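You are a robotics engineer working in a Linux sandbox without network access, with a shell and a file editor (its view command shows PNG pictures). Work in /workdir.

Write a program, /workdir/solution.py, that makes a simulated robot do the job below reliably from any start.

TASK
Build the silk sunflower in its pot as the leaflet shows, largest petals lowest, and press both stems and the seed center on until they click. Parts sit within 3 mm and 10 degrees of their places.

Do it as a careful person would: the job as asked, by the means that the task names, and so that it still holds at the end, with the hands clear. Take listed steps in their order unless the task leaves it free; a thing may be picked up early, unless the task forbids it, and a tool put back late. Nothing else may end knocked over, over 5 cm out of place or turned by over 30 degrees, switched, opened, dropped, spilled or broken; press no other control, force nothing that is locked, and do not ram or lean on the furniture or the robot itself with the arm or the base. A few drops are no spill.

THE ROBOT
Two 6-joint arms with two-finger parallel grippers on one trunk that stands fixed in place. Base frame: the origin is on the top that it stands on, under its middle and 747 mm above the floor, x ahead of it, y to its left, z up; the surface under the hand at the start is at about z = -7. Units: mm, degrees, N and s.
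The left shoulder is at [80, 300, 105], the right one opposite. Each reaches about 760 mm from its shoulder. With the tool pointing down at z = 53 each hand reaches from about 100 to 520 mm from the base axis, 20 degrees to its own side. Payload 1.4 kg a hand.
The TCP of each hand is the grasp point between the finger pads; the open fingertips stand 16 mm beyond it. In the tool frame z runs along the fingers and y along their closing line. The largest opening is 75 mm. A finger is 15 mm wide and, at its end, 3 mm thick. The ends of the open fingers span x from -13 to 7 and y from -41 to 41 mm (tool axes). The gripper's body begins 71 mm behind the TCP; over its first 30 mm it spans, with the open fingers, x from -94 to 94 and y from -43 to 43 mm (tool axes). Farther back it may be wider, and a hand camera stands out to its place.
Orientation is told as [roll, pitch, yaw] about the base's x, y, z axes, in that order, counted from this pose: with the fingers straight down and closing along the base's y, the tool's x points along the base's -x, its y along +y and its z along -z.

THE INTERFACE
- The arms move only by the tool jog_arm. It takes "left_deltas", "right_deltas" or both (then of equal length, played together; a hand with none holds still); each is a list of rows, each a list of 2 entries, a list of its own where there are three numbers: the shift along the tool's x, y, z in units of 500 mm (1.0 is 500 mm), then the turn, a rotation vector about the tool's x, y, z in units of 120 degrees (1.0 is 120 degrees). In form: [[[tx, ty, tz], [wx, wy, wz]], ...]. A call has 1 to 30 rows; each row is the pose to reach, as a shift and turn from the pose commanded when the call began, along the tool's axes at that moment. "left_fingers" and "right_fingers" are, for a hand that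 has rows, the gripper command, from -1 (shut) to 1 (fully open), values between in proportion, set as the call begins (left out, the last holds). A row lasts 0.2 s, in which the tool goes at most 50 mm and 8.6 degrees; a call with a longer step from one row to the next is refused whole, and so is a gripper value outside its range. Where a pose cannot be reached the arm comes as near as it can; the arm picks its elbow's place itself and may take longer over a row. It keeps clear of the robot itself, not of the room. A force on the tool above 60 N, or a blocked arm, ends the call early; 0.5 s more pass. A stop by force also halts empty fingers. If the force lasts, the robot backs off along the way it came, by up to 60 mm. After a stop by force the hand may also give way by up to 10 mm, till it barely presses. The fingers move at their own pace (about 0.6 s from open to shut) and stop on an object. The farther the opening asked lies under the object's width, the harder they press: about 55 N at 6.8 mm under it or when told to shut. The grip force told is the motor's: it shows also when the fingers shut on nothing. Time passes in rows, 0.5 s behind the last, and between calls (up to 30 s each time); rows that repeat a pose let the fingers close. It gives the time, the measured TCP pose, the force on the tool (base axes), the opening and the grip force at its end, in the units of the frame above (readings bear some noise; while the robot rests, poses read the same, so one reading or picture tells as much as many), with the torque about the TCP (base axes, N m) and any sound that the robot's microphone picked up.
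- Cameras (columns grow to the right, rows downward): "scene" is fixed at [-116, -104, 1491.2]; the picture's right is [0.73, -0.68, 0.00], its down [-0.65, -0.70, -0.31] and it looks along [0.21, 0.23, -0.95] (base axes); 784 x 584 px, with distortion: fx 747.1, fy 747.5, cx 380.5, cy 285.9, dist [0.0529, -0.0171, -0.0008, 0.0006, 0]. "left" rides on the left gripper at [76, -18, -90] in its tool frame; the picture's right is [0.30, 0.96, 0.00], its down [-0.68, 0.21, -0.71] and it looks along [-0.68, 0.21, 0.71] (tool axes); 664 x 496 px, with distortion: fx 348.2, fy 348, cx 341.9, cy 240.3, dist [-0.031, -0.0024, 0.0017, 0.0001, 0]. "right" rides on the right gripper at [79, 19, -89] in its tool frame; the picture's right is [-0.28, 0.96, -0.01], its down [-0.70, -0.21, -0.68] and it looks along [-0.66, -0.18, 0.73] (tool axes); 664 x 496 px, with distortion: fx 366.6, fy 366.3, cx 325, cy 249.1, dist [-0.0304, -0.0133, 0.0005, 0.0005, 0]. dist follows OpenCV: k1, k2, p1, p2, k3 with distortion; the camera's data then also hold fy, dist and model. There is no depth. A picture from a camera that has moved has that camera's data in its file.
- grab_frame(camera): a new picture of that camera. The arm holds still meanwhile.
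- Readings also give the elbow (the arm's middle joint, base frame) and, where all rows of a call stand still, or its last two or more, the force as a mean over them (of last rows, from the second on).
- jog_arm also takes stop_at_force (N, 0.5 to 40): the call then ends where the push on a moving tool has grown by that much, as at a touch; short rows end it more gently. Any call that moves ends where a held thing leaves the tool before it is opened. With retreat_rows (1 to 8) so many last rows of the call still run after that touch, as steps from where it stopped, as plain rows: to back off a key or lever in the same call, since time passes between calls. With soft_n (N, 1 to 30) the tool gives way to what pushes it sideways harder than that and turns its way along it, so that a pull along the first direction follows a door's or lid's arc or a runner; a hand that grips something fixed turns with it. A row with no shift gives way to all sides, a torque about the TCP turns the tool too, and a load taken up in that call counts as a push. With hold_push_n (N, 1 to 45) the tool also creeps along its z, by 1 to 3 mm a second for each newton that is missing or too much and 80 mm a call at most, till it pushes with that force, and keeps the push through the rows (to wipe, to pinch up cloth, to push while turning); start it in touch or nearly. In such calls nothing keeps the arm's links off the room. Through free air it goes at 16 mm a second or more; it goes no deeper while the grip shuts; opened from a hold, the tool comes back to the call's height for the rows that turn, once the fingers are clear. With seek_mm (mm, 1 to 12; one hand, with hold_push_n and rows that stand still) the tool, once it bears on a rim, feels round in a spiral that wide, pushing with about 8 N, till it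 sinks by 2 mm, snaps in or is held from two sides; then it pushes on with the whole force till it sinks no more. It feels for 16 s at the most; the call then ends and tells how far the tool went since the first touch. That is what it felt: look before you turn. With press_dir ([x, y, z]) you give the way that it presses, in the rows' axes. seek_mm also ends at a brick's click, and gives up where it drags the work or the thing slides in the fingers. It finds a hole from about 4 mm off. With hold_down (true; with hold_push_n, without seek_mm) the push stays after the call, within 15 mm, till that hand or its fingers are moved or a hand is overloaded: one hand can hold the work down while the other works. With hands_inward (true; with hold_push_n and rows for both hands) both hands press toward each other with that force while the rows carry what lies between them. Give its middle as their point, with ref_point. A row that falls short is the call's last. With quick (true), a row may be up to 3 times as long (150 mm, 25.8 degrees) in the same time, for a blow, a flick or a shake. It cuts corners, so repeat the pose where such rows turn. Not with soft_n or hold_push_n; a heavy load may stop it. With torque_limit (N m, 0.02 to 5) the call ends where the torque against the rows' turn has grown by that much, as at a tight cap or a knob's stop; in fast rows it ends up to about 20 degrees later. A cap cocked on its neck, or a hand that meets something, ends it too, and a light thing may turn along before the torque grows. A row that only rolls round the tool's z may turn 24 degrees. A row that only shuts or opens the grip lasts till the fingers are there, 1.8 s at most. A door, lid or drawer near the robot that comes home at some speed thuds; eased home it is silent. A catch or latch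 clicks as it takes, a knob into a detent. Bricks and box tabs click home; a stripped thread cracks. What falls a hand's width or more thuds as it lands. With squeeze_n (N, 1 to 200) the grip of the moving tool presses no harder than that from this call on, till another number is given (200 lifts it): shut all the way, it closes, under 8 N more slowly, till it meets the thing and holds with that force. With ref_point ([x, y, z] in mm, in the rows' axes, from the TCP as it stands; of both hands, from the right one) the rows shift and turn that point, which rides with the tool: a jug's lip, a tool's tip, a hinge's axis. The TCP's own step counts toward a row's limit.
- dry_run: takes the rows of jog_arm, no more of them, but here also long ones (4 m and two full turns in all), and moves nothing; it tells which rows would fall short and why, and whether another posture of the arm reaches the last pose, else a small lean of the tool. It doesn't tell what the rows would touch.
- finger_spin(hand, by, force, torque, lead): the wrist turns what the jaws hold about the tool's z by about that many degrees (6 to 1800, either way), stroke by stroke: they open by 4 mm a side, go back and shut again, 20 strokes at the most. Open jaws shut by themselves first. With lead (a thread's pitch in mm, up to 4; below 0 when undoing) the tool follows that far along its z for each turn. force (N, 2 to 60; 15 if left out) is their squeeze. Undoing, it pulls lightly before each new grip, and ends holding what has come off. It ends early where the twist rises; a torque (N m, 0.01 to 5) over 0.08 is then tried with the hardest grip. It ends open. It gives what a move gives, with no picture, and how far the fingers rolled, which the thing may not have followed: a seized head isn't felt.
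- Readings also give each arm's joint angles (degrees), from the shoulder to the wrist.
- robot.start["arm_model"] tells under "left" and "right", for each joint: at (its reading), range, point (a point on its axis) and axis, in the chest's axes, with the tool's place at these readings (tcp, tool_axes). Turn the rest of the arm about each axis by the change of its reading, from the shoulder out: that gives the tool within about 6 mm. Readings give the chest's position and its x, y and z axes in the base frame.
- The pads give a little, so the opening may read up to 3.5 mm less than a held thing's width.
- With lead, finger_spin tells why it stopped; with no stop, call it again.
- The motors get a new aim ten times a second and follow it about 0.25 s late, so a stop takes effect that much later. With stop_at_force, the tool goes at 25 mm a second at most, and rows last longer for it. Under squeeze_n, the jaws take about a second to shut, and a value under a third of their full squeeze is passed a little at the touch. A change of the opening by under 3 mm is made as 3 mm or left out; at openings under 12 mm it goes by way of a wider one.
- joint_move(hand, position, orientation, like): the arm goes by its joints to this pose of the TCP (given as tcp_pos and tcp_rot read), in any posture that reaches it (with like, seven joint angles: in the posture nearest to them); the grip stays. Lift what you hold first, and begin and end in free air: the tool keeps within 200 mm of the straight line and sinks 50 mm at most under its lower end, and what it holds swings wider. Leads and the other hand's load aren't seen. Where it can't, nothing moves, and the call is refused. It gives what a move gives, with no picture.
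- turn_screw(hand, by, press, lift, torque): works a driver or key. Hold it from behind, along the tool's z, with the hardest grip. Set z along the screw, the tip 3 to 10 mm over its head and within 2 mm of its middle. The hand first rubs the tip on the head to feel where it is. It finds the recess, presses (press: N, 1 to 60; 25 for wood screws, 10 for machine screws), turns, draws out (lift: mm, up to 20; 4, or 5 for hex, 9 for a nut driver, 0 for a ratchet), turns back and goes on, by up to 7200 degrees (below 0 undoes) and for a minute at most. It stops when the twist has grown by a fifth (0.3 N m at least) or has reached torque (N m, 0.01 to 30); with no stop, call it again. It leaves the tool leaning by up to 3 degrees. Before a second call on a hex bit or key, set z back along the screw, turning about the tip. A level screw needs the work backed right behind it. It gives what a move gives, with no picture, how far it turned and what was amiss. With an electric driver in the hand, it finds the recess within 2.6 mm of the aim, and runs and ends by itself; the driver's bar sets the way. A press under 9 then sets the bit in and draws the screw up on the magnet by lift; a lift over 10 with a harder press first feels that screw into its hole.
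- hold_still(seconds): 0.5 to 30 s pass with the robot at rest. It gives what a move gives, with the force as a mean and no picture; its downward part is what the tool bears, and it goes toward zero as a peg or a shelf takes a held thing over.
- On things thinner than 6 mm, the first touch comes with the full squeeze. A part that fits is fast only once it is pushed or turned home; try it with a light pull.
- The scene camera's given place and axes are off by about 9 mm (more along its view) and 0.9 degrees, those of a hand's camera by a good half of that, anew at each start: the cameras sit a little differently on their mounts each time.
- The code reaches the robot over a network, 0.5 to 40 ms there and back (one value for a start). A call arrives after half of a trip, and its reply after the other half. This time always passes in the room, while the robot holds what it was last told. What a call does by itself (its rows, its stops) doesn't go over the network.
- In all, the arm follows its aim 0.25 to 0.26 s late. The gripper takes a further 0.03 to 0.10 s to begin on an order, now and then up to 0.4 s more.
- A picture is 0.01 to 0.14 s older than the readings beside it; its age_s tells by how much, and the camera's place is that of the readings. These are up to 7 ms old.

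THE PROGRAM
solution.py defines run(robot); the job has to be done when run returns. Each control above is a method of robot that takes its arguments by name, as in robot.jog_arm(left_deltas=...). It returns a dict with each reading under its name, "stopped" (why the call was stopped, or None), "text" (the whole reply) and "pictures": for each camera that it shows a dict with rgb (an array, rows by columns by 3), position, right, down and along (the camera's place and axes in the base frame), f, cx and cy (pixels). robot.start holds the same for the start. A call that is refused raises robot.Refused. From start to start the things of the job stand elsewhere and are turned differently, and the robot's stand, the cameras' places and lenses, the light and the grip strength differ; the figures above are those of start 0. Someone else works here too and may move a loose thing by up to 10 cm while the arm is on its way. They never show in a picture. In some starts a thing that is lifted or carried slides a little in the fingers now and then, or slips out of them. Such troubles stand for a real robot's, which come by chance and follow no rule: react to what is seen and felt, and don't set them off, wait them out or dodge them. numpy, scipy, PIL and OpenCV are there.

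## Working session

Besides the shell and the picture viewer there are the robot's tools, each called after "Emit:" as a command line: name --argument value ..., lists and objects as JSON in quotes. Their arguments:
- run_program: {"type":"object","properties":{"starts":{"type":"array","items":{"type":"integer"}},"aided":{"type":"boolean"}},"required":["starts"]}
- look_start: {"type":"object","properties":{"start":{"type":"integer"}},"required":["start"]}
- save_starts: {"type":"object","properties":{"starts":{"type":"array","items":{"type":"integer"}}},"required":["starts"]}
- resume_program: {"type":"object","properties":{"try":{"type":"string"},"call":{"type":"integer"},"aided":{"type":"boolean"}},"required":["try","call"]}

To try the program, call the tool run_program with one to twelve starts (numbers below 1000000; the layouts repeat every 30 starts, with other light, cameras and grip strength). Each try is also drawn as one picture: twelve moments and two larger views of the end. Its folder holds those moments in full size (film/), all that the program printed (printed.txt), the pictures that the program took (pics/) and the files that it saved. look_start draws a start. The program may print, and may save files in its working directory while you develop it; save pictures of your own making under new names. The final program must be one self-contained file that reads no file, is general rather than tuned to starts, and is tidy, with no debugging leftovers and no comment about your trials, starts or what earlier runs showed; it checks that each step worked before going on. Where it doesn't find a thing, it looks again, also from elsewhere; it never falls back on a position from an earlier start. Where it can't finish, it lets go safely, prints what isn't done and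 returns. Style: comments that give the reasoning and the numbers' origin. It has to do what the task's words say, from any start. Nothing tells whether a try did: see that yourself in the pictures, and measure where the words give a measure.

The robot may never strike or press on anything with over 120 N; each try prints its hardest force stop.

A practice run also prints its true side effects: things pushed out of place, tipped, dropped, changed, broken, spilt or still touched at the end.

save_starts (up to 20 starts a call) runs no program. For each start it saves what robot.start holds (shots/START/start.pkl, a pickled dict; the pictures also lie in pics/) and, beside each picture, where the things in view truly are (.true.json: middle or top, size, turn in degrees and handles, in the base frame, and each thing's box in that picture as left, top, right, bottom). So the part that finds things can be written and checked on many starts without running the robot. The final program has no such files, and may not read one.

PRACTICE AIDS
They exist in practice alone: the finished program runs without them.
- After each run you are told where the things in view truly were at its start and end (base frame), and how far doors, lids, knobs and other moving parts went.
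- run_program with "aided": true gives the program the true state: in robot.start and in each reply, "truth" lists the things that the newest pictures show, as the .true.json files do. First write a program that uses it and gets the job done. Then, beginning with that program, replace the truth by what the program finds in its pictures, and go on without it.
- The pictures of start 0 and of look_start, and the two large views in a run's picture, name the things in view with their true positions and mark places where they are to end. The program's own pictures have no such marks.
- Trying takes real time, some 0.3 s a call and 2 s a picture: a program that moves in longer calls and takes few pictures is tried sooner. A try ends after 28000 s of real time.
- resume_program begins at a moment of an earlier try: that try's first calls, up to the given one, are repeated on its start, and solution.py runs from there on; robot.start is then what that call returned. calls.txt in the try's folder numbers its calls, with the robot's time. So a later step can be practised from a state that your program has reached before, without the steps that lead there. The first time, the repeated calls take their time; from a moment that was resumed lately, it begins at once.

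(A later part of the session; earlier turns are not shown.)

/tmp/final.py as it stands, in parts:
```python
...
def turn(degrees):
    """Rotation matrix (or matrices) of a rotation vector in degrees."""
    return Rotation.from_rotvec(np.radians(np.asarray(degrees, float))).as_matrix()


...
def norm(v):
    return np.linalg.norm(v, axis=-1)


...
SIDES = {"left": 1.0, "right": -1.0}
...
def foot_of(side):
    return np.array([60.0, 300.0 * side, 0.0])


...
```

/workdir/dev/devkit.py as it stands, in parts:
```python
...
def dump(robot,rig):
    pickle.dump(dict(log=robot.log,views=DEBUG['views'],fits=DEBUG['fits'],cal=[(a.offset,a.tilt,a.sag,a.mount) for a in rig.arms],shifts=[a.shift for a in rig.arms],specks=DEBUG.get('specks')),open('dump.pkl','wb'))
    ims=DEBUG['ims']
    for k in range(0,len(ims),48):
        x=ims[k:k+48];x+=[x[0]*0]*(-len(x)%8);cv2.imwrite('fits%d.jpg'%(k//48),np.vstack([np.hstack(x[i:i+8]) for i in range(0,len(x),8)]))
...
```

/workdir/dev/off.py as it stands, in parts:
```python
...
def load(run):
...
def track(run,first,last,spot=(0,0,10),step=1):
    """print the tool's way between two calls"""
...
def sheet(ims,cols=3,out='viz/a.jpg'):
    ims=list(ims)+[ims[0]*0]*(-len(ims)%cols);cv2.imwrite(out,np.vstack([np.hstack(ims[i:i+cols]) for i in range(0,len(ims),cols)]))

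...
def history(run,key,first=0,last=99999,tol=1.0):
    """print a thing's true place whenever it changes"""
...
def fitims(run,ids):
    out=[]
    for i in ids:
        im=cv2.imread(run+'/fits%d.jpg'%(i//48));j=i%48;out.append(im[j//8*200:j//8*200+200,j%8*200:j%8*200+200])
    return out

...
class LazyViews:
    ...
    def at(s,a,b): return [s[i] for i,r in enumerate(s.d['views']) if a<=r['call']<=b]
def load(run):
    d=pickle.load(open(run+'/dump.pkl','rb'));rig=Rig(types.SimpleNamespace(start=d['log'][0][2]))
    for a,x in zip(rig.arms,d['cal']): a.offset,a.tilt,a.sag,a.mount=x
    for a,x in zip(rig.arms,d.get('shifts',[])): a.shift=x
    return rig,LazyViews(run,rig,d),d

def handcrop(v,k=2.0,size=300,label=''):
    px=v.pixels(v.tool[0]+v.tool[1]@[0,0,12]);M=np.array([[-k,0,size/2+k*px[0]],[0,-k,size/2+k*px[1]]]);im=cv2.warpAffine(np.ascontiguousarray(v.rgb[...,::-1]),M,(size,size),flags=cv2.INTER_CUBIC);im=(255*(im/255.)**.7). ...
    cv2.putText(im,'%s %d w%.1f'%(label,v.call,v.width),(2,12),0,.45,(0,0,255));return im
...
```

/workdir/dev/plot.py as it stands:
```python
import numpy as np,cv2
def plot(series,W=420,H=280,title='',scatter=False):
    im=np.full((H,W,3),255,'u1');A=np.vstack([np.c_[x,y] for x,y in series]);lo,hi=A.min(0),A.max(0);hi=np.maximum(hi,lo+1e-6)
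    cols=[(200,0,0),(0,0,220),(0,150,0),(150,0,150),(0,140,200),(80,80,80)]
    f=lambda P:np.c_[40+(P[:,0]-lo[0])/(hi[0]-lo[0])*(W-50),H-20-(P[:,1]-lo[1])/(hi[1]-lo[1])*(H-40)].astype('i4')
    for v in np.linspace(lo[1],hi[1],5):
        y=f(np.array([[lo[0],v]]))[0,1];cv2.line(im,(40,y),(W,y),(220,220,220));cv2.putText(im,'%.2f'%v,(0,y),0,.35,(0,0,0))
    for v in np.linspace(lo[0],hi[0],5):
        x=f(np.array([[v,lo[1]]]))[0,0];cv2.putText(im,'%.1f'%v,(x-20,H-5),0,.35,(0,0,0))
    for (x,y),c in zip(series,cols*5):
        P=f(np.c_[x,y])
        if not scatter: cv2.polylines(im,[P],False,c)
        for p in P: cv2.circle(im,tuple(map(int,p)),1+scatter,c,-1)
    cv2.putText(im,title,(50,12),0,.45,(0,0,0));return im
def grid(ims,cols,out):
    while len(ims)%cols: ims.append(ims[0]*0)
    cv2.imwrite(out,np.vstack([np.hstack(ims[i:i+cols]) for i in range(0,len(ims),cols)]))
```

```bash
cd /workdir && awk '/middle petal ring is on/{f=1} f' runs/055_start129/notes.txt | cut -c1-150 | head -50; cat dev/src/40_arm.py
```

```text
The middle petal ring is on.
@785
      fit#175 [787] shares [0.94] moved [-6.26 -0.04  4.36] turn [0.5 0.7 0. ] scale 0.988
      fit#176 [789] shares [0.83 0.84] moved [ 1.61  1.96 -0.97] turn [ 0.8  0.5 -0. ] scale 0.988
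small petal ring left score 6.3 lean 40 yaw 20
      fit#177 [791] shares [0.93] moved [-0.84 -1.62 -0.49] turn [-0. -0. -0.] scale 0.988
      fit#178 [791] shares [0.96] moved [-0.02 -1.52 -1.64] turn [-0.  0. -0.] scale 0.988
      fit#179 [814] shares [0.69] moved [ 0.01 -1.5  -2.38] turn [-0.   0.1 -0. ] scale 0.987
      fit#180 [814] shares [0.82] moved [ 0.05 -1.27 -2.29] turn [-3.1  0.3 -0. ] scale 0.986
The small petal ring has slid in the fingers.
@814
      fit#181 [816] shares [1.   1.   0.84] moved [ 0.9  -0.01 -0.55] turn [ 0.1 -0.1 -0. ] scale 0.988
      fit#182 [819] shares [0.78] moved [-0.11 -0.35 -0.07] turn [-0.1 -0.1 -0. ] scale 0.988
      fit#183 [819] shares [0.78] moved [-0.1  -0.34 -0.05] turn [-0.4 -0.2 -0. ] scale 0.988
   blocked (0, 0) [ 1.3 -0.5  3.7] 840
      fit#184 [842] shares [0.76] moved [ 0.02 -0.01  0.  ] turn [-0.1  0.1 -0. ] scale 0.987
      fit#185 [842] shares [0.78] moved [ 0.04 -0.09 -0.01] turn [-0.7  0.7 -0. ] scale 0.989
   blocked (-1.5, 0) [-0.   0.3  3.4] 861
      fit#186 [865] shares [0.74] moved [-0.01 -0.07 -0.02] turn [-0.2  0.1 -0. ] scale 0.987
      fit#187 [865] shares [0.75] moved [ 0.02 -0.12 -0.01] turn [-1.   0.3 -0. ] scale 0.989
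   blocked (1.5, 0) [ 2.9 -0.9  3.1] 882
      fit#188 [885] shares [0.69] moved [0.14 0.39 0.01] turn [-0.1  0.3 -0. ] scale 0.984
      fit#189 [885] shares [0.83] moved [0.38 0.32 0.14] turn [-2.8  2.7  0. ] scale 0.987
The small petal ring has slid in the fingers.
Trouble: the small petal ring does not go on.
   at 885
@886
      fit#190 [889] shares [0.89] moved [-0.1  -0.56 -0.06] turn [-0.1  0.1 -0. ] scale 0.988
      fit#191 [891] shares [0.89 1.  ] moved [-1.29  0.91  0.73] turn [-0.   0.1  0. ] scale 0.988
      fit#192 [893] shares [0.74] moved [0.06 0.25 0.  ] turn [0.1 0.1 0. ] scale 0.988
      fit#193 [893] shares [0.71] moved [ 0.06  0.25 -0.01] turn [0.5 0.4 0. ] scale 0.989
   blocked (0, 0) [ 1.2 -0.3  2.7] 915
      fit#194 [923] shares [0.73] moved [-0.   -0.05  0.01] turn [ 0.   0.1 -0. ] scale 0.988
      fit#195 [923] shares [0.74] moved [ 0.01 -0.03 -0.01] turn [0.4 0.5 0. ] scale 0.989
   blocked (-1.5, 0) [0.2 0.1 2.5] 936
      fit#196 [942] shares [0.72] moved [-0.02 -0.14 -0.02] turn [0.  0.2 0. ] scale 0.987
      fit#197 [942] shares [0.74] moved [-0.01 -0.04 -0.04] turn [1.5 0.8 0. ] scale 0.988
   blocked (1.5, 0) [ 2.7 -0.4  2.7] 963
      fit#198 [966] shares [0.77] moved [0.07 0.24 0.02] turn [0.  0.2 0. ] scale 0.988
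      fit#199 [966] shares [0.78] moved [ 0.04  0.15 -0.05] turn [ 1.6  1.  -0. ] scale 0.988
   blocked (0, 1.5) [1.6 1.1 2.6] 984
      fit#200 [988] shares [0.8] moved [ 0.01 -0.01 -0.03] turn [-0.   0.3  0. ] scale 0.987
      fit#201 [988] shares [0.78] moved [0.35 0.49 0.16] turn [-3.2  1.7 -0. ] scale 0.988
   blocked (0, -1.5) [ 0.9 -1.9  2.4] 1007
      fit#202 [1009] shares [0.76] moved [-0.02 -0.16  0.02] turn [0.  0.2 0. ] scale 0.987
      fit#203 [1009] shares [0.76] moved [0.29 0.2  0.18] turn [-3.   1.7 -0. ] scale 0.987
   entered (-3, 0) [-4.   1.4 -6.2] 1032
   down [ 2.7 -0.4  4.1] [0.5 0.1 5.4] clicks 2 1047
      fit#204 [1048] shares [0.78] moved [ 0.13  0.64 -0.55] turn [0.  0.3 0. ] scale 0.988
@1051
# ---------------------------------------------------------------------------------------------
# One arm: what its readings mean, and how to bring it somewhere.
# ---------------------------------------------------------------------------------------------
# A link lies at its motor's reading plus an offset (new at each start), a sag under the arm's
# weight and half the gear play behind the last motion. These numbers come from camera fits.
SAG = np.array([0.0, 0.046, 0.055, 0.29, 0.87, 1.0])  # degrees per N m
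PLAY = np.array([0.135, 0.015, 0.0, 0.0, 0.06, 0.035])  # degrees; weight holds joints 2 to 4 to one side
FOOT_TILT = np.array([0.0, -1.05, 0.0])  # the first joint's axis leans back against the table
FULL_OPENING = 75.0
ROW_MM, ROW_DEGREES = 32.0, 7.0  # well under the limits of 50 mm and 8.6 degrees
# Friction alone leaves a joint up to 1.3 degrees behind its command; these lags are pushes of 3 to 10 N.
TOUCH_LAG, RUB_LAG, MOST_LAG = 1.8, 2.4, 3.2


class Arm:
    def __init__(self, rig, name):
        self.rig, self.name, self.side = rig, name, SIDES[name]
        self.foot = foot_of(self.side)
        self.offset, self.sag, self.play = np.zeros(6), SAG.copy(), np.zeros(6)
        self.tilt, self.shift = turn(FOOT_TILT), np.zeros(3)
        self.reading = None
        self.opening = FULL_OPENING  # as last ordered
        self.held = None  # a Thing in the tool frame
        self.source = None  # the held thing as it lay on the table
        self.tries = 0  # to put the held thing on the flower
        self.way_out = None  # the height to which the hand has to rise straight before it travels
        self.shyness = 0.0  # more room (mm) for the robot's guard once that has stopped the arm, less in a fix
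        self.favour = 1.0  # falls as this arm fails with the present part, so that the other one gets its turn
        self.trips = 1  # free moves since the command was last taken from the readings
        self.note(rig.robot.start)
        self.command = p, R = forward(self.side, self.reading)
        picture = rig.robot.start["pictures"][name]
        self.told_mount = R.T @ (picture["position"] - p), R.T @ camera_axes(picture)
        self.mount = self.told_mount
        self.home = self.reading
        self.rest = self.reading  # where it waits while the other arm works
        self.anchor(np.zeros(3))

    def anchor(self, error):
        """The readings are trimmed so that, as the arm starts, its TCP lies where it is read, but for `error`."""
        read, reckoned = forward(self.side, self.home)[0], self.pose_at(self.true_joints(self.home))[0]
        self.shift = self.shift + read + error - reckoned

    def note(self, reply):
        """Merge the rounded pose and joint readings, and follow the play in the gears."""
        name = self.name
        q = np.array(reply[name + "_joint angles"], float)[REAL_JOINTS]
        p, R = forward(self.side, q)
        told = Rotation.from_euler("xyz", reply[name + "_tcp_rot"], degrees=True).as_matrix() @ TOOL_DOWN
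        misfit = np.r_[reply[name + "_tcp_pos"] - p, turn_of(told @ R.T), np.zeros(6)]
        q = q + np.linalg.lstsq(np.vstack([jacobian(self.side, q), np.eye(6)]), misfit, rcond=None)[0]
        if self.reading is not None:
            self.play = np.clip(self.play - (q - self.reading), -PLAY, PLAY)
        self.reading = q
        self.force = np.array(reply.get(name + "_mean force", reply[name + "_force"]), float)
        self.width = float(reply[name + "_gripper_width"])

    def true_joints(self, reading, play=0.0):
        return reading + self.offset + self.sag * gravity_torque(self.side, reading) + play

    def reading_for(self, q):
        return 2 * q - self.true_joints(q)

    def placed(self, points):
        return (points - self.foot) @ self.tilt.T + self.foot + self.shift

    def pose_at(self, q):
        p, R = forward(self.side, q)
        return self.placed(p), self.tilt @ R

    @property
    def q(self):
        return self.true_joints(self.reading, self.play)

    @property
    def pose(self):
        return self.pose_at(self.q)

    @property
    def lag(self):
        return inverse(self.side, *self.command) - self.reading

    def point(self, spot):
        p, R = self.pose
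        return p + R @ spot

    def solve(self, p, R):
        """True joint angles for tool poses, and the degrees that the motors have left to a stop."""
        q = inverse(self.side, (p - self.foot - self.shift) @ self.tilt + self.foot, self.tilt.T @ R)
        q = np.where(np.isnan(q), -360.0, q)
        return q, joint_room(self.reading_for(q))

    def reach(self, p, R):
        q, room = self.solve(p, R)
        if np.min(room) < 0.3:
            raise Trouble("a pose is out of the %s arm's reach" % self.name)
        return q

    def heading(self, point):
        return bearing_of(point - self.foot)

    def load(self):
        return np.zeros((0, 4)) if self.held is None else self.held.balls()

    def hand(self, opening=0.0):
        return np.vstack([hand_balls(max(self.width, self.opening, opening), self.told_mount[0]), self.load()])

    def balls(self, q):
        middles, radii = arm_balls(self, q, self.hand())
        return middles[0], radii

    def gaps(self, q, hand, without=()):
        return clearance(self, q, hand, self.rig.solids(self, without) + self.rig.bounds(without))

    def choose_rest(self):
        """High up, as far to its own side and as little ahead as the room allows."""
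        headings, out = (a.ravel() for a in np.meshgrid(self.side * np.arange(-20.0, 81, 10), [215, 270, 330, 390]))
        q = inverse(self.side, self.foot + out[:, None] * level(headings) + 320 * UP, tool_axes(headings, 45.0))
        hand = self.hand(FULL_OPENING)
        middles, radii = arm_balls(self, q, hand)
        aside, ahead = (self.side * middles[..., 1] - radii).min(1), (middles[..., 0] + radii).max(1)
        gaps = clearance(self, q, hand, [*self.rig.fixed.values(), *self.rig.bounds()])
        self.rest = q[np.argmax(20 * np.minimum(gaps, 50) + np.minimum(aside, 250) - 0.3 * ahead)]

    def send(self, poses, opening=None, **options):
        """Command tool poses as the motors read them, 30 rows at most."""
        p0, R0 = self.command
        rows = [[(R0.T @ (p - p0) / 500).tolist(), (turn_of(R0.T @ R) / 120).tolist()] for p, R in poses]
        if opening is not None:
            self.opening = min(opening, FULL_OPENING)
            options[self.name + "_fingers"] = 2 * self.opening / FULL_OPENING - 1
        try:
            reply = self.rig.note(self.rig.robot.jog_arm(**{self.name + "_deltas": rows}, **options))
        except self.rig.robot.Refused as refusal:
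            raise Trouble("a move was refused (%s)" % refusal) from refusal
        if reply["stopped"] or "out of reach" in reply["text"]:
            # After a stop the command is the measured pose. Else it lies within the row that fell
            # short, which for a short row tells more than the readings do.
            way, row = [self.command, *poses], int((re.findall(r"row (\d+)", reply["text"]) or [1])[0])
            short = not reply["stopped"] and norm(way[row][0] - way[row - 1][0]) < 8
            self.command = way[row - 1] if short else forward(self.side, self.reading)
            self.trips = 1
            self.shyness += 6.0 * ("would meet" in reply["text"])
            raise Trouble("the %s arm fell short (%s)" % (self.name, reply["stopped"] or "out of reach"))
        self.command = poses[-1]
        # A joint that turned back within the call has its play on the side of its last long stretch.
        joints = inverse(self.side, *map(np.array, zip(*poses)))
        for q in joints:
            self.play = np.where(np.abs(joints[-1] - q) > 1.5, PLAY * np.sign(q - joints[-1]), self.play)

    def drive(self, corners, speed=1.0, opening=None):
        """Go through motor postures, easing in and out, and come to rest."""
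        corners = [inverse(self.side, *self.command), *corners]
        fine = np.vstack([between(a, b, 3) for a, b in zip(corners, corners[1:])])
        p, R = forward(self.side, fine)
        turned = norm(turn_of(R[1:] @ R[:-1].transpose(0, 2, 1)))
        effort = np.r_[0, np.cumsum(np.maximum(norm(np.diff(p, axis=0)) / ROW_MM, turned / ROW_DEGREES))] / speed
        pace = np.r_[0.35, 0.8, np.ones(max(int(np.ceil(effort[-1] - 2.15)), 0)), 0.75, 0.25, 0.0]
        marks = np.cumsum(pace) / pace.sum() * effort[-1]
        poses = list(zip(*forward(self.side, np.stack([np.interp(marks, effort, joint) for joint in fine.T], 1))))
        for first in range(0, len(poses), 30):
            self.send(poses[first:first + 30], opening if first == 0 else None)

    def travel(self, q, opening=None, margin=25.0):
        """Go to a true posture round whatever is in the way."""
        self.withdraw()
        hand = self.hand(opening or 0.0)
        for gap in (margin, 16.0, 10.0):
            path = find_path(self.q, q, lambda x: self.gaps(x, hand), gap, self.rig.rng)
            if path:
                break
        else:
            raise Cramped("no clear way for the %s arm" % self.name)
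        self.drive([self.reading_for(q) for q in path], 1.0 if self.held is None else 0.7, opening)
        # Friction leaves the tool to either side of its command, so over many free moves the
        # readings also tell where the command lies.
        self.trips += 1
        lag = np.clip(self.lag, -TOUCH_LAG, TOUCH_LAG)
        self.command = forward(self.side, self.reading + lag * min(1 - 1 / self.trips, 0.9))

    def approach(self, p, R, opening=None):
        """Go to a pose from which the hand will work straight down."""
        self.travel(self.reach(p, R), opening)
        self.way_out = p[2]

    def withdraw(self):
        way_out, self.way_out = self.way_out, None
        if way_out is not None:
            p, R = self.pose
            heights = np.linspace(p[2], max(way_out, p[2]), 12)
            room = self.solve(p + (heights - p[2])[:, None] * UP, np.tile(R, (12, 1, 1)))[1]
            top = heights[max(np.cumprod(room > 0.5).sum() - 1, 0)]
            if top > p[2] + 3:
                self.line(at_height(p, top), R)

    def line(self, p, R=None, speed=0.4, opening=None):
        """Go straight to a true tool pose."""
        p0, R0 = self.pose
        turning = np.zeros(3) if R is None else turn_of(R @ R0.T)
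        shares = np.linspace(0, 1, int(max(norm(p - p0) / 10, norm(turning) / 5)) + 2)[1:, None]
        self.drive(self.reading_for(self.reach(p0 + shares * (p - p0), turn(shares * turning) @ R0)), speed, opening)

    def nudge(self, shift, turned=np.eye(3)):
        """Move the command a little; False if the arm is under strain or the motors may not aim there."""
        p, R = self.pose_at(self.true_joints(inverse(self.side, *self.command)))
        with suppress(Trouble):
            self.send([forward(self.side, self.reading_for(self.reach(p + shift, turned @ R)))])
            return np.abs(self.lag).max() < MOST_LAG
        return False

    def steer(self, error):
        """A sideways correction that does not overshoot even if just one joint comes unstuck."""
        J = jacobian(self.side, self.q)
        alone = norm(J[:2].T) * np.abs(np.linalg.solve(J, np.r_[unit(error[:2]), 0, 0, 0, 0]))
        return error[:2] * 0.85 / max(alone.max(), 1.2)

    def centre(self, spot, goal, within=0.45):
        """Bring the tool point `spot` over the goal. The joints stick and slip, so it takes tries."""
        for attempt in range(14):
            error = goal - self.point(spot)
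            there = norm(error[:2]) < within + 0.03 * attempt and abs(error[2]) < 2.0 + 0.1 * attempt
            if there or not self.nudge(np.r_[self.steer(error), np.clip(0.4 * error[2], -3, 3)]):
                return

    def creep(self, spot, goal, step=2.0, slack=0.0, limit=TOUCH_LAG):
        """Move `spot` straight down or up to the goal, steering by the readings; False if it is held up.

        Errors under `slack` are let be: once a part is on its peg, the peg knows better.
        """
        way = np.sign(goal[2] - self.point(spot)[2])
        for _ in range(int(abs(goal[2] - self.point(spot)[2]) / step) + 25):
            error = goal - self.point(spot)
            if way * error[2] < 0.6:
                return True
            bearing = self.lag * np.sign(push_offsets(self.side, self.q, spot, 1.0))
            aside = self.steer(error) * max(1 - slack / max(norm(error[:2]), 1e-6), 0)
            shift = np.r_[np.clip(aside, -2, 2), way * np.clip(0.6 * way * error[2], 0.8, step)]
            if way < 0 and bearing.max() > limit or not self.nudge(shift):
                break
        return False

    def relax(self):
        """Take the push off, all but a trace: a pull of 1 N can open a push fit."""
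        with suppress(Trouble):
            self.drive([self.reading + np.clip(0.3 * self.lag, -0.4, 0.4)], 0.4)

    def fingers(self, opening, squeeze=None):
        """Give the fingers time to get there, even if the robot ends a call early."""
        for _ in range(3):
            with suppress(Trouble):
                self.send([self.command] * 7, opening, **({} if squeeze is None else {"squeeze_n": squeeze}))
                return

    def look(self):
        return View(self.rig.picture(self.name), self)
```

```bash
cd /workdir && cat > /tmp/t.py <<'EOF'
from off import *
track('runs/055_start129',789,815)
history('runs/055_start129','small',700,820,0.5)
rig,V,d=load('runs/055_start129')
ims=fitims('runs/055_start129',[175,176,177,178,179,180,182,194])
ims=[cv2.resize(i,(300,300)) for i in ims]
ims+=[handcrop(v) for v in V.at(791,819)]
sheet(ims,4)
EOF
PYTHONPATH=$PYTHONPATH:dev python3 /tmp/t.py; cat dev/src/62_edges.py | sed -n 84,150p; grep -n "def steady" -A14 dev/src/*.py | cut -d- -f3-
```

```text
790 l [600.2 487.3  36.6] lag [ 0.3 -1.2  0.1 -0.7  0.5  0.5] F [ 2.8  1.5 -0.5] w 56.0
792 l [600.9 485.5  20.8] lag [ 0.2 -0.7 -0.2 -0.1  0.1  0.3] F [4.2 1.7 1.2] w 38.4
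793 l [600.9 485.2  21. ] lag [ 0.3 -0.5 -1.2  0.6  0.2  0.4] F [-0.4  0.4 -1. ] w 38.4
794 l [602.7 485.8  24.9] lag [ 0.4 -0.3 -1.5  1.   0.2  0.5] F [-2.2  0.5 -1.7] w 38.4
795 l [603.9 484.8  26.6] lag [ 0.4 -0.3 -1.5  1.1  0.3  0.5] F [-3.3  0.1 -1.6] w 38.4
796 l [604.1 484.   26.5] lag [ 0.3 -0.3 -0.8  0.5  0.3  0.5] F [1.2 1.1 0.1] w 38.4
797 l [604.  484.   26.4] lag [ 0.3 -0.2 -0.2 -0.2  0.3  0.5] F [2.7 0.  0.6] w 38.4
798 l [604.3 484.1  25.6] lag [ 0.3 -0.2  0.1 -0.5  0.3  0.5] F [2.5 1.3 1.6] w 38.4
799 l [602.7 483.6  19.9] lag [ 0.3 -0.2 -0.4 -0.3  0.3  0.5] F [7.6 2.5 1. ] w 38.4
800 l [603.7 483.9  20.2] lag [ 0.3  0.  -0.3 -0.4  0.3  0.5] F [ 3.9  1.3 -0.1] w 38.4
801 l [602.8 483.6  16.4] lag [ 0.3  0.1 -0.5 -0.4  0.3  0.4] F [3.3 1.5 1.7] w 38.4
802 l [602.7 483.5  16.3] lag [ 0.3  0.2 -0.6 -0.5  0.3  0.5] F [0.1 0.5 0. ] w 38.4
803 l [602.9 483.6  16.5] lag [ 0.2  0.3 -0.6 -0.6  0.3  0.4] F [-3.8 -1.1 -0.2] w 38.4
804 l [602.9 483.6  16.5] lag [ 0.2  0.4 -0.6 -0.7  0.3  0.4] F [-3.  -1.   1.1] w 38.4
805 l [602.9 483.6  16.5] lag [ 0.2  0.5 -0.6 -0.8  0.3  0.4] F [-2.7 -1.4 -0.6] w 38.4
806 l [603.6 484.3  17.1] lag [ 0.2  0.7 -0.7 -0.7  0.   0.3] F [-2.3 -0.5 -0.4] w 38.4
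807 l [603.7 484.   17.2] lag [ 0.1  0.7 -0.5 -0.9 -0.   0.3] F [-3.9 -0.2 -0.3] w 38.4
808 l [604.  483.8  17.3] lag [ 0.1  0.7 -0.3 -1.1 -0.   0.3] F [-1.3  0.4  0.2] w 38.4
809 l [604.8 484.1  17.8] lag [ 0.1  0.7 -0.  -1.2 -0.1  0.3] F [-0.8 -0.5  0.8] w 38.4
810 l [607.3 484.9  18. ] lag [ 0.1  0.6  0.1 -0.5  0.1  0.3] F [3.9 1.4 2.5] w 38.4
811 l [605.5 484.3  13.6] lag [ 0.   0.3  0.2 -0.6 -0.   0.3] F [1.6 0.4 0.2] w 38.4
812 l [605.3 484.1  12.5] lag [ 0.1  0.2 -0.1 -0.4 -0.1  0. ] F [0.11 0.24 0.46] w 22.4
813 l [603.1 483.6  34.4] lag [ 0.1 -1.2 -1.   0.6  0.   0.1] F [ 0.   0.1 -1.8] w 22.4
815 l [348.6 336.  218.8] lag [-0.2 -0.  -0.3  1.1 -0.7 -0.8] F [3.3 1.4 2. ] w 22.4
700 small petal ri [608.0, 485.0, 3.0] [98.0, 94.0, 11.0] -107.0 [-4.0, 10.0]
812 small petal ri [608.0, 485.0, 3.0] [98.0, 94.0, 11.0] -108.0 [-4.0, 10.0]
813 small petal ri [606.0, 484.0, 18.0] [98.0, 94.0, 11.0] -108.0 [5.0, 31.0]
815 small petal ri [352.0, 329.0, 203.0] [98.0, 94.0, 11.0] -179.0 [186.0, 220.0]
817 small petal ri [319.0, 198.0, 231.0] [98.0, 94.0, 11.0] -150.0 [218.0, 244.0]
818 small petal ri [320.0, 203.0, 228.0] [98.0, 94.0, 11.0] -148.0 [215.0, 241.0]
820 small petal ri [318.0, 206.0, 221.0] [98.0, 94.0, 11.0] -148.0 [208.0, 234.0]
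class Fit:
    """Where a model was found: place, axes and size, and the share and number of its edge points seen."""

    def __init__(self, p, R, scale, shares=(0.0,), hits=0):
        self.p, self.R, self.scale, self.shares, self.hits = p, R, scale, shares, hits
        self.share = min(shares)


def fit_model(model, views, p, R, scale, spread, search=0.0, slack=0.35, about=None):
    """Fit a model's pose to all views at once.

    `spread` is how far the guess may be off: three shifts (mm), three turns about its own axes
    (degrees), and the scale. `about` gives another pivot for the turns and other axes for the shifts.
    `search` (mm) first slides the drawing over each picture.
    `slack` (mm) is how far each picture may be off on its own, for the play in the gears.
    """
    pivot, axes = about or (p, np.eye(3))

    def pose(x):
        turned = R @ turn(x[3:6])
        return pivot + axes @ x[:3] + turned @ R.T @ (p - pivot), turned * (scale + x[6])

    # Behind the pose come, for each view: its shift, and how much blur swells or shrinks things.
    zooms = [view.zoom(p) for view in views]
    slacks = [slack * zoom * (1 if view.steady else 5) + 1e-3 for view, zoom in zip(views, zooms)]
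    spreads = np.r_[np.maximum(spread, 1e-4), np.ravel([[each, each, 0.3, 0.3] for each in slacks])]
    x = np.zeros(len(spreads))
    for reach in (4.0, 3.0, 2.0, 2.0, 1.5):
        rows, misfits, weights, shares, hits = [], [], [], [], 0
        here = pose(x)
        for k, view in enumerate(views):
            groups = [edges.keep(view.shows(here[0] + edges.points @ here[1].T))
                      for edges in model.edges(np.linalg.solve(here[1], view.place - here[0]))]
            groups = [edges for edges in groups if len(edges.points)]
            drawn = [(*edges.drawn(view, *here), edges.tint) for edges in groups]
            own = slice(7 + 4 * k, 11 + 4 * k)
            shift = best_shift(view, drawn, search * zooms[k]) if search and drawn else x[own][:2]
            seen = []
            for edges, (pixels, normals, tint) in zip(groups, drawn):
                way, strength = nearest_edges(view, pixels + shift, normals, tint, reach)
                slope = np.zeros((len(way), len(x)))
                for i in range(7):
                    nudged = pose(x + 1e-3 * np.eye(len(x))[i])
                    moved = view.pixels(nudged[0] + edges.points @ nudged[1].T) - pixels
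                    slope[:, i] = (moved * normals).sum(1) * 1e3
                slope[:, own] = np.c_[normals, np.tile([tint is dark, tint is not dark], (len(way), 1))]
                misfit = way + normals @ shift - slope[:, own] @ x[own]
                rows.append(slope)
                misfits.append(misfit)
                weights.append(np.clip((strength - 0.15) / 0.35, 0, 1))
                seen.append((strength > 0.25) & (np.abs(misfit) < 0.9))
            shares.append(sum(map(np.sum, seen)) / max(sum(map(len, seen)), 30))
            hits += sum(map(np.sum, seen))
        if not rows:
            return Fit(p, R, scale)
        slope, misfit, weight = np.vstack(rows), np.concatenate(misfits), np.concatenate(weights)
        change, tolerance = np.zeros(len(x)), np.geomspace(30 if search else reach, 0.35 * reach, 6)
        for limit in tolerance:
            # Neighbouring points share their errors, so each counts as good to about a pixel.
            w = weight / (1 + ((misfit - slope @ change) / limit) ** 2) ** 2
            normal = slope.T @ (w[:, None] * slope) + np.diag(spreads ** -2.0)
            change = np.linalg.solve(normal, slope.T @ (w * misfit) - x / spreads ** 2)
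        x, search = x + change, 0.0
    DEBUG.update(fitx=x)
    return Fit(pose(x)[0], R @ turn(x[3:6]), scale + x[6], shares, hits)


dev/src/20_kin.py:82:def steady(side, q, spare=0.0):
    """Whether the arm's weight holds the shoulder to its usual side of the play; else it is off by 2 to 3 mm."""
    return gravity_torque(side, q)[..., 1] > 0.3 + spare


def gravity_torque(side, q):
    """Torque of the arm's own weight at each joint (N m), from rough link masses."""
    origins, axes, _, _, R = chain(side, q)
    masses = [(1.4, 1, origins[:, 1:3].mean(1)), (1.0, 2, origins[:, 2:4].mean(1)),
              (0.5, 3, origins[:, 4]), (0.9, 5, origins[:, 4] + R @ [5.0, 0.0, 70.0])]
    torque = np.zeros(origins.shape[:2])
    for kg, last, middle in masses:
        moment = np.cross((middle[:, None] - origins) / 1000, -9.8 * kg * UP)
        torque[:, :last + 1] += (moment * axes).sum(2)[:, :last + 1]
    return torque if np.ndim(q) > 1 else torque[0]
```

View /workdir/viz/a.jpg

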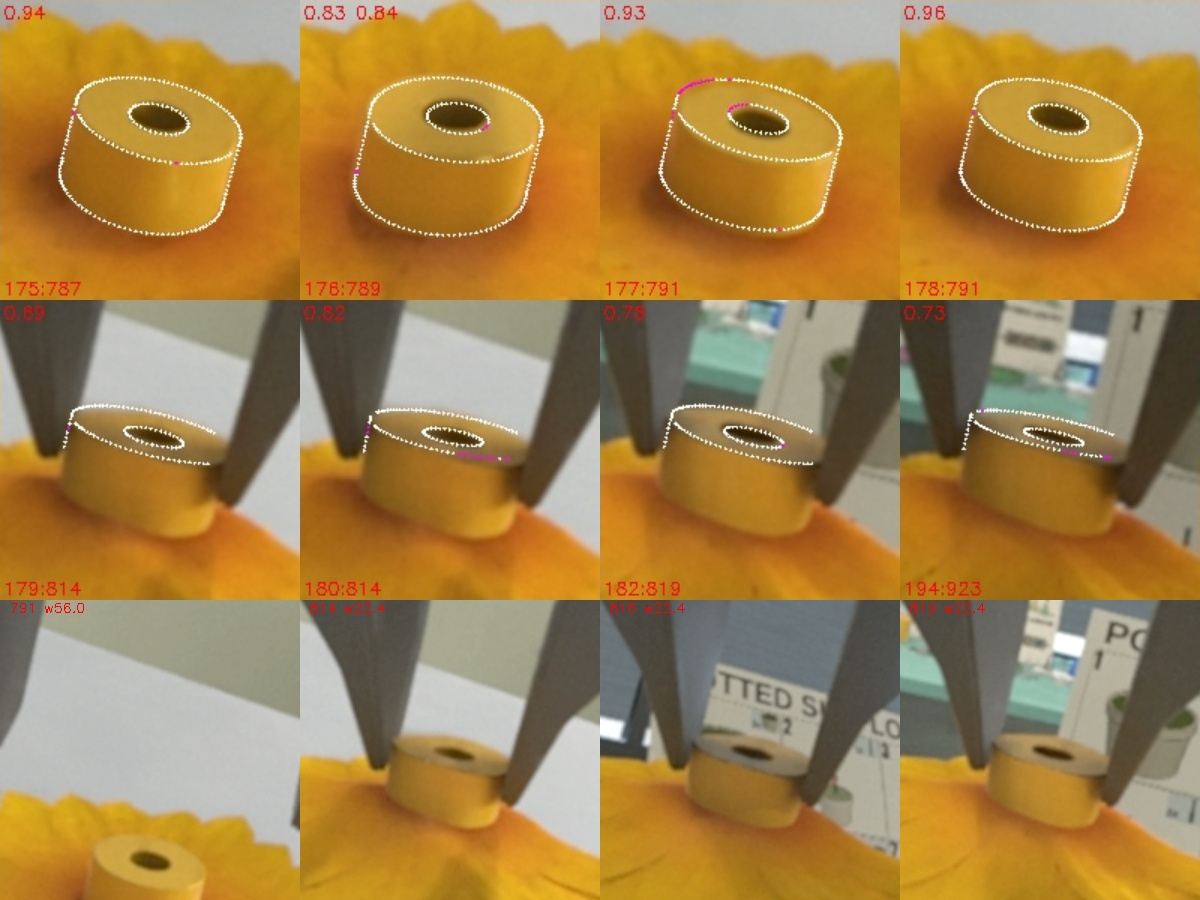

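```bash
cd /workdir && awk '/upper stem is on/{f=1} /middle petal ring is on/{f=0} f' runs/055_start129/notes.txt | cut -c1-130 | grep -v "^@" | grep -A5 "score\|entered\|blocked" | head -60; cat dev/src/60_calib.py | sed -n 55,133p; ls -d runs/04[67]_* | tr '\n' ' '
```

```text
calyx left score 7.0 lean 30 yaw 10
      fit#129 [552] shares [0.89] moved [-0.3  -0.09 -0.01] turn [ 0.  0. -0.] scale 0.988
      fit#130 [552] shares [0.89] moved [-1.68 -0.49  0.93] turn [0. 0. 0.] scale 0.988
      fit#131 [584] shares [0.88] moved [ 0.44 -0.44  0.58] turn [-0.1 -0.   0. ] scale 0.987
      fit#132 [584] shares [0.86] moved [ 0.44 -0.44  0.57] turn [-0.6 -0.1  0. ] scale 0.987
      fit#133 [586] shares [1.   0.54 1.  ] moved [-0.14 -0.01  0.46] turn [0.1 0.  0. ] scale 0.988
--
   entered (0, 0) [-1.7  0.7 -6.2] 609
   down [-0.5  0.2 -0.4] [ 0.7 -0.5  1.1] clicks 2 626
      fit#136 [627] shares [0.98] moved [ 1.09  0.1  -0.37] turn [-0.2  0.   0. ] scale 0.988
      fit#137 [632] shares [0.92] moved [ 2.45  4.21 -0.51] turn [ 0.1  0.2 -0. ] scale 0.988
      fit#138 [634] shares [0.92 0.9 ] moved [-1.   -0.53  0.6 ] turn [ 0.1  0.1 -0. ] scale 0.988
      fit#139 [634] shares [0.72 0.77] moved [-0.27  0.05 -0.84] turn [1.  1.4 0. ] scale 0.988
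--
large petal ring left score 6.4 lean 35 yaw 20
      fit#144 [640] shares [0.99] moved [-0.73 -0.03 -0.11] turn [ 0. -0.  0.] scale 0.988
      fit#145 [640] shares [0.99] moved [-0.79  0.   -0.29] turn [ 0. -0.  0.] scale 0.988
      fit#146 [651] shares [0.98] moved [ 0.33 -0.45  0.22] turn [-0.1 -0.1 -0. ] scale 0.988
      fit#147 [651] shares [0.93] moved [ 0.35 -0.43  0.27] turn [-1.5 -0.8 -0. ] scale 0.987
      fit#148 [653] shares [0.92 0.89 0.98] moved [ 0.02 -0.02  0.08] turn [ 0.1  0.1 -0. ] scale 0.988
--
   entered (0, 0) [-0.5 -0.  -5.1] 678
   down [ 2.1 -1.   1.5] [ 1.7 -2.1  7.1] clicks 2 711
      fit#151 [712] shares [0.99] moved [ 1.44  0.09 -0.76] turn [ 0.3  0.  -0. ] scale 0.988
      fit#152 [717] shares [1.] moved [ 4.7  -0.71 -0.91] turn [-0.1  0.1  0. ] scale 0.988
      fit#153 [719] shares [1.   0.95] moved [-1.52 -0.54  1.18] turn [-0.1 -0.   0. ] scale 0.988
      fit#154 [719] shares [0.65 0.82] moved [0.05 0.18 1.57] turn [3.2 0.  0. ] scale 0.988
--
middle petal ring left score 6.4 lean 35 yaw 90
      fit#160 [725] shares [0.97] moved [ 0.98 -1.01 -0.17] turn [-0. -0. -0.] scale 0.988
      fit#161 [725] shares [0.97] moved [ 1.19 -1.46 -0.09] turn [-0. -0. -0.] scale 0.988
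      fit#162 [736] shares [0.69] moved [0.24 0.3  0.7 ] turn [-0.1  0.  -0. ] scale 0.989
      fit#163 [736] shares [0.79] moved [0.24 0.31 0.7 ] turn [-0.3 -0.4 -0. ] scale 0.990
      fit#164 [739] shares [1.   0.98 0.98] moved [ 0.85 -0.11 -0.67] turn [-0.   0.2  0. ] scale 0.988
--
   entered (0, 0) [-1.7  1.  -5. ] 762
   down [ 2.6 -1.5  3.3] [0.6 0.1 7. ] clicks 2 777
      fit#167 [778] shares [0.98] moved [ 0.84  0.19 -0.36] turn [0.  0.1 0. ] scale 0.988
      fit#168 [783] shares [0.95] moved [ 3.76 -0.86  0.04] turn [ 0.  0. -0.] scale 0.988
      fit#169 [785] shares [0.95 0.98] moved [-0.57 -0.28  0.27] turn [ 0.  -0.2 -0. ] scale 0.988
      fit#170 [785] shares [0.64 0.71] moved [-0.    0.05  3.01] turn [0.8 3.4 0. ] scale 0.988
def cross_matrix(v):
    return np.cross(np.eye(3), v[..., None, :])


def calibrate(arms, views):
    """Bundle adjustment. Sets the arms' offsets and mounts; gives the well-seen specks' places."""
    which, speck, seen = speck_tracks(views)
    size, count = len(SPREAD), speck[-1] + 1
    owner = np.array([arms.index(view.arm) for view in views])
    readings, plays = np.array([v.reading for v in views]), np.array([v.play for v in views])
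    focal = np.array([view.focal[0] for view in views])[which, None]
    columns = np.c_[size * owner[which, None] + np.arange(size), size * len(arms) + 6 * which[:, None] + np.arange(6)]

    def cameras(x, wobble):
        places, axes = np.zeros((len(views), 3)), np.zeros((len(views), 3, 3))
        for k, (arm, part) in enumerate(zip(arms, x)):
            arm.offset, arm.tilt = part[:6].copy(), turn(FOOT_TILT + [*part[12:14], 0])
            arm.sag = SAG + [0, *part[14:17], 0, 0]
            arm.anchor(part[17:])
            arm.mount = arm.told_mount[0] + part[6:9], turn(part[9:12]) @ arm.told_mount[1]
            mine = owner == k
            p, R = arm.pose_at(arm.true_joints(readings[mine], plays[mine] + wobble[mine]))
            places[mine], axes[mine] = p + R @ arm.mount[0], R @ arm.mount[1]
        return places, axes

    def by_speck(values):
        return np.add.reduceat(values, np.searchsorted(speck, np.arange(count)))

    x, wobble = np.zeros((len(arms), size)), np.zeros((len(views), 6))
    places, axes = cameras(x, wobble)
    # First guess: the depth along a speck's first ray at which its other rays pass nearest.
    rays = unit(np.einsum("nij,nj->ni", axes[which], np.c_[seen, np.ones(len(seen))]))
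    first = np.searchsorted(speck, np.arange(count))
    tries = places[which[first], None] + np.geomspace(150, 5000, 40)[:, None] * rays[first, None]
    misses = by_speck(norm(unit(tries[speck] - places[which, None]) - rays[:, None]))
    points = tries[np.arange(count), misses.argmin(1)]

    for step in range(32):
        moves = []
        for nudge in 1e-3 * np.eye(size + 6):
            nudged = cameras(x + nudge[:size], wobble + nudge[size:])
            moves.append(np.c_[nudged[0] - places, np.radians(turn_of(nudged[1] @ axes.transpose(0, 2, 1)))] / 1e-3)
        moves = np.stack(moves, -1)
        sight = points[speck] - places[which]
        c = np.einsum("nji,nj->ni", axes[which], sight)
        depth = np.maximum(c[:, 2:], 30)
        error = (c[:, :2] / depth - seen) * focal
        # Wrong matches lose their say as the tolerance shrinks from 25 px to the specks' own noise.
        weight = 1 / np.sqrt(1 + (norm(error) / max(0.5, 25 * 0.82 ** step)) ** 2) / 0.6
        lens = np.concatenate([np.tile(np.eye(2), (len(c), 1, 1)), -(c[:, :2] / depth)[..., None]], 2)
        d_point = (weight[:, None] * focal / depth)[..., None] * lens @ axes[which].transpose(0, 2, 1)
        d_own = np.concatenate([-d_point, d_point @ cross_matrix(sight)], 2) @ moves[which]
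        d_arms = np.zeros((len(c), 2, x.size + wobble.size))
        np.put_along_axis(d_arms, columns[:, None], d_own, 2)
        misfit = (error * weight[:, None])[..., None]
        damping = (3 / norm(points - places.mean(0)))[:, None, None] ** 2 * np.eye(3)
        inverse_point = np.linalg.inv(by_speck(d_point.transpose(0, 2, 1) @ d_point) + damping)
        mixed, pull = by_speck(d_point.transpose(0, 2, 1) @ d_arms), by_speck(d_point.transpose(0, 2, 1) @ misfit)
        # The specks' places are eliminated first (Schur complement), which leaves a small system.
        prior = np.r_[np.tile(SPREAD, len(arms)) ** -2.0, 1 / (WOBBLE ** 2 + wobble.ravel() ** 2 / 4)]
        flat, shared = d_arms.reshape(-1, len(prior)), (inverse_point @ mixed).reshape(-1, len(prior))
        normal = flat.T @ flat + np.diag(prior) - shared.T @ mixed.reshape(shared.shape)
        slope = flat.T @ misfit.ravel() + prior * np.r_[x.ravel(), wobble.ravel()] - shared.T @ pull.ravel()
        change = -np.linalg.solve(normal, slope)
        points -= (inverse_point @ (pull + mixed @ change[:, None]))[..., 0]
        x += change[:x.size].reshape(x.shape)
        wobble += change[x.size:].reshape(wobble.shape)
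        places, axes = cameras(x, wobble)

    for view in views:
        view.relocate()
    good = norm(error) < 1.5
    if min(good[owner[which] == k].sum() for k in range(len(arms))) < 300:
        raise Trouble("the pictures do not agree well enough to calibrate the arms")
    spread = np.sqrt(np.trace(inverse_point, axis1=1, axis2=2))
    DEBUG.update(x=x, cov=np.linalg.inv(normal), err=norm(error), which=which, wobble=wobble)
    return points[(by_speck(good.astype(int)) >= 3) & (spread < 5)]


runs/046_start103 runs/046_start104 runs/046_start105 runs/046_start106 runs/046_start107 runs/046_start108 runs/046_start109 runs/046_start110 runs/046_start111 runs/046_start112 runs/047_start113 runs/047_start114 runs/047_start115 runs/047_start116 runs/047_start117 runs/047_start118 runs/047_start119 runs/047_start120 runs/047_start121 runs/047_start122 
```

```bash
cd /workdir && cat > /tmp/t.py <<'EOF'
from off import *
import re
rows=[]
for run in sorted(glob.glob('runs/04[67]_*')+glob.glob('runs/055_*')):
    L=open(run+'/notes.txt').read().split('\n');d=pickle.load(open(run+'/dump.pkl','rb'))
    def fit(l):
        m=re.match(r' +fit#(\d+) \[(\d+)\] shares \[(.*?)\] moved \[(.*?)\]',l)
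        return m and (int(m[1]),int(m[2]),float(m[3].split()[-1]),np.array(m[4].split(),float))
    for i,l in enumerate(L):
        m=re.match(r'(.*) (left|right) score (.*) lean (.*) yaw (.*)',l)
        if not m: continue
        F=[fit(x) for x in L[i+1:i+4]]
        if not all(F): print(run[-3:],l,'|',[x for x in L[i+1:i+4] if not fit(x)][0]);continue
        p=d['fits'][F[0][0]][2];foot=foot_of(SIDES[m[2]]);reach=norm((p-foot)[:2]);R=turn([0,0,float(m[5])])
        n=0;ent=''
        for x in L[i:]:
            n+='blocked' in x
            if 'entered' in x: ent=x.split('[')[0].strip()[8:];break
        p2=d['fits'][F[2][0]][2]
        rows.append((reach,run[-3:],m[1][:6],m[4],F[0][3]@R,F[1][3]@R,F[2][3]@R,F[2][1]-F[0][1],n,ent,F[0][2],F[1][2]))
rows.sort(key=lambda r:-r[0])
for r in rows[:28]: print('%.0f'%r[0],*r[1:4],*(x.round(1) for x in r[4:7]),*r[7:])
for a,b in ((0,250),(250,350),(350,450),(450,520),(520,700)):
    S=[r for r in rows if a<=r[0]<b and r[2] not in('lower ','upper ','seed c')];print(a,b,len(S),*(np.mean([r[k] for r in S],0).round(1) for k in (4,5,6)),'sd',*(np.std([r[k] for r in S],0).round(1) for k in (4,5,6)),np.mean([r[8] for r in S]))
EOF
PYTHONPATH=$PYTHONPATH:dev python3 /tmp/t.py
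```

```text
609 110 calyx 35 [0.4 0.1 0. ] [ 1.5  0.2 -0.5] [ 0.7 -0.2  2. ] 25 1 (-1.5, 0) 0.97 0.97
604 115 small  40 [-0.  -0.   0.2] [-1.2 -0.2  1. ] [0.  0.9 0.4] 14 0 (0, 0) 0.88 0.92
583 117 calyx 35 [ 0.4 -0.2  0.1] [ 0.1 -0.3  0.4] [0.2 0.4 0.6] 14 0 (0, 0) 0.95 0.95
583 108 leaf 35 [0.5 1.2 0.4] [-0.5  1.4  1.5] [0.1 0.5 0.5] 17 0 (0, 0) 0.92 0.88
582 103 large  35 [-0.7  1.6  0. ] [-3.9  2.5  2.1] [-0.2 -0.9 -0.1] 16 1 (-1.5, 0) 0.99 0.97
581 109 calyx 35 [ 1.  -0.1  0.3] [ 1.  -0.1  0.7] [-0.2  0.5 -0.3] 19 0 (0, 0) 0.98 0.97
579 112 leaf 35 [-0.2  0.6 -0.1] [-0.1  0.7 -0.2] [-0.2  0.3 -0.5] 14 0 (0, 0) 0.98 0.97
576 121 large  35 [ 0.5 -0.7  0.2] [-0.4 -0.7  1.2] [-0.  -0.1 -0.1] 19 0 (0, 0) 0.97 0.98
576 116 calyx 40 [-0.1  0.1 -0. ] [ 0.3  0.2 -0.3] [0.  0.1 0.2] 20 0 (0, 0) 0.92 0.92
575 104 calyx 35 [0.6 0.1 0.2] [0.3 0.1 0.6] [0.2 0.5 0.6] 17 0 (0, 0) 0.95 0.95
575 129 small  40 [-1.3 -1.2 -0.5] [-0.5 -1.4 -1.6] [-0.5 -1.4 -2.4] 23 8 (-3, 0) 0.93 0.96
574 113 calyx 35 [0.5 0.  0.1] [ 1.6  0.2 -0.3] [-0.1  0.4  0. ] 16 0 (0, 0) 0.97 0.97
574 118 middle 40 [-0.3 -0.6 -0. ] [-1.4 -0.8  0.5] [-0.   0.1  0.1] 22 0 (0, 0) 0.89 0.9
571 104 small  35 [-0.   0.1  0.2] [-1.1  0.1  1. ] [-0.1  0.8  0. ] 15 0 (0, 0) 0.87 0.91
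567 115 seed c 35 [0.4 0.6 0.1] [0.4 0.7 0.3] [0. 1. 0.] 15 0 (0, 0) 0.96 0.97
563 107 seed c 35 [ 0.4  0.5 -0. ] [ 1.1  0.7 -0.5] [-0.1  1.1 -0.2] 14 0 (0, 0) 0.98 0.96
557 114 middle 30 [-0.3  0.6 -0. ] [-0.4  0.7 -0.1] [-0.1  0.8 -0.1] 13 0 (0, 0) 0.99 0.99
553 122 calyx 30 [-0.6 -0.3 -0.1] [-0.6 -0.3 -0.4] [-0.1  0.1 -0.1] 13 0 (0, 0) 0.94 0.94
548 120 calyx 30 [ 0.5 -0.2  0.1] [ 0.4 -0.3  0.4] [-0.2  0.2 -0.4] 17 0 (0, 0) 0.99 0.99
544 107 small  30 [ 0.8 -0.3  0.3] [-0.9 -0.5  1.9] [0.  1.3 0.3] 14 0 (0, 0) 0.91 0.92
542 111 seed c 30 [ 0.6 -0.8  0.2] [ 0.1 -1.1  0.9] [0.2 0.3 0.4] 14 0 (0, 0) 0.93 0.97
541 124 leaf 45 [-0.2  1.   0.2] [-1.1  1.1  0.7] [-0.2  0.3 -0.6] 14 0 (0, 0) 0.78 0.78
536 122 leaf 25 [0.9 0.7 0.4] [-0.1  0.7  1.7] [0.2 0.4 0.4] 14 0 (0, 0) 0.92 0.92
536 107 bow 45 [-0.1 -0.1 -0.1] [ 0.7 -0.1 -0.6] [0.3 3.1 3.1] 16 0 (0, 0) 0.87 0.88
535 108 seed c 40 [0.2 0.1 0.3] [-0.3  0.1  0.9] [-0.   0.7 -0.1] 18 0 (0, 0) 0.86 0.9
533 114 middle 40 [-0.5 -0.4 -0.1] [-0.7 -0.5 -0.2] [0.1 0.6 0.1] 13 0 (0, 0) 0.94 0.95
533 119 bow 30 [0.3 0.3 0.1] [0.2 0.3 0.4] [-0.1  0.9  0. ] 14 0 (0, 0) 0.86 0.86
532 106 leaf 30 [0.3 0.2 0.2] [-0.2  0.2  0.7] [0.2 0.5 0.4] 15 0 (0, 0) 0.96 0.96
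0 250 36 [-0.2  0.1 -0. ] [-0.4  0.1  0.2] [0.1 0.3 0.3] sd [0.5 0.5 0.1] [0.8 0.6 0.8] [0.2 0.4 0.4] 0.0
250 350 35 [ 0.1 -0.1  0. ] [ 0.  -0.1  0.1] [0.  0.3 0.1] sd [0.3 0.4 0.1] [0.7 0.5 0.5] [0.2 0.5 0.4] 0.0
350 450 30 [0.1 0.1 0.1] [-0.1  0.1  0.2] [0.  0.4 0.1] sd [0.4 0.5 0.1] [0.9 0.6 0.7] [0.2 0.4 0.3] 0.0
450 520 25 [ 0.1 -0.1  0.1] [-0.7 -0.2  0.7] [-0.   0.3  0. ] sd [0.3 0.6 0.1] [0.9 0.7 0.7] [0.2 0.4 0.4] 0.04
520 700 28 [0.1 0.1 0.1] [-0.2  0.4  0.3] [0.  0.4 0.2] sd [0.7 0.6 0.2] [1.3 1.6 1. ] [0.2 0.8 0.9] 0.35714285714285715
```

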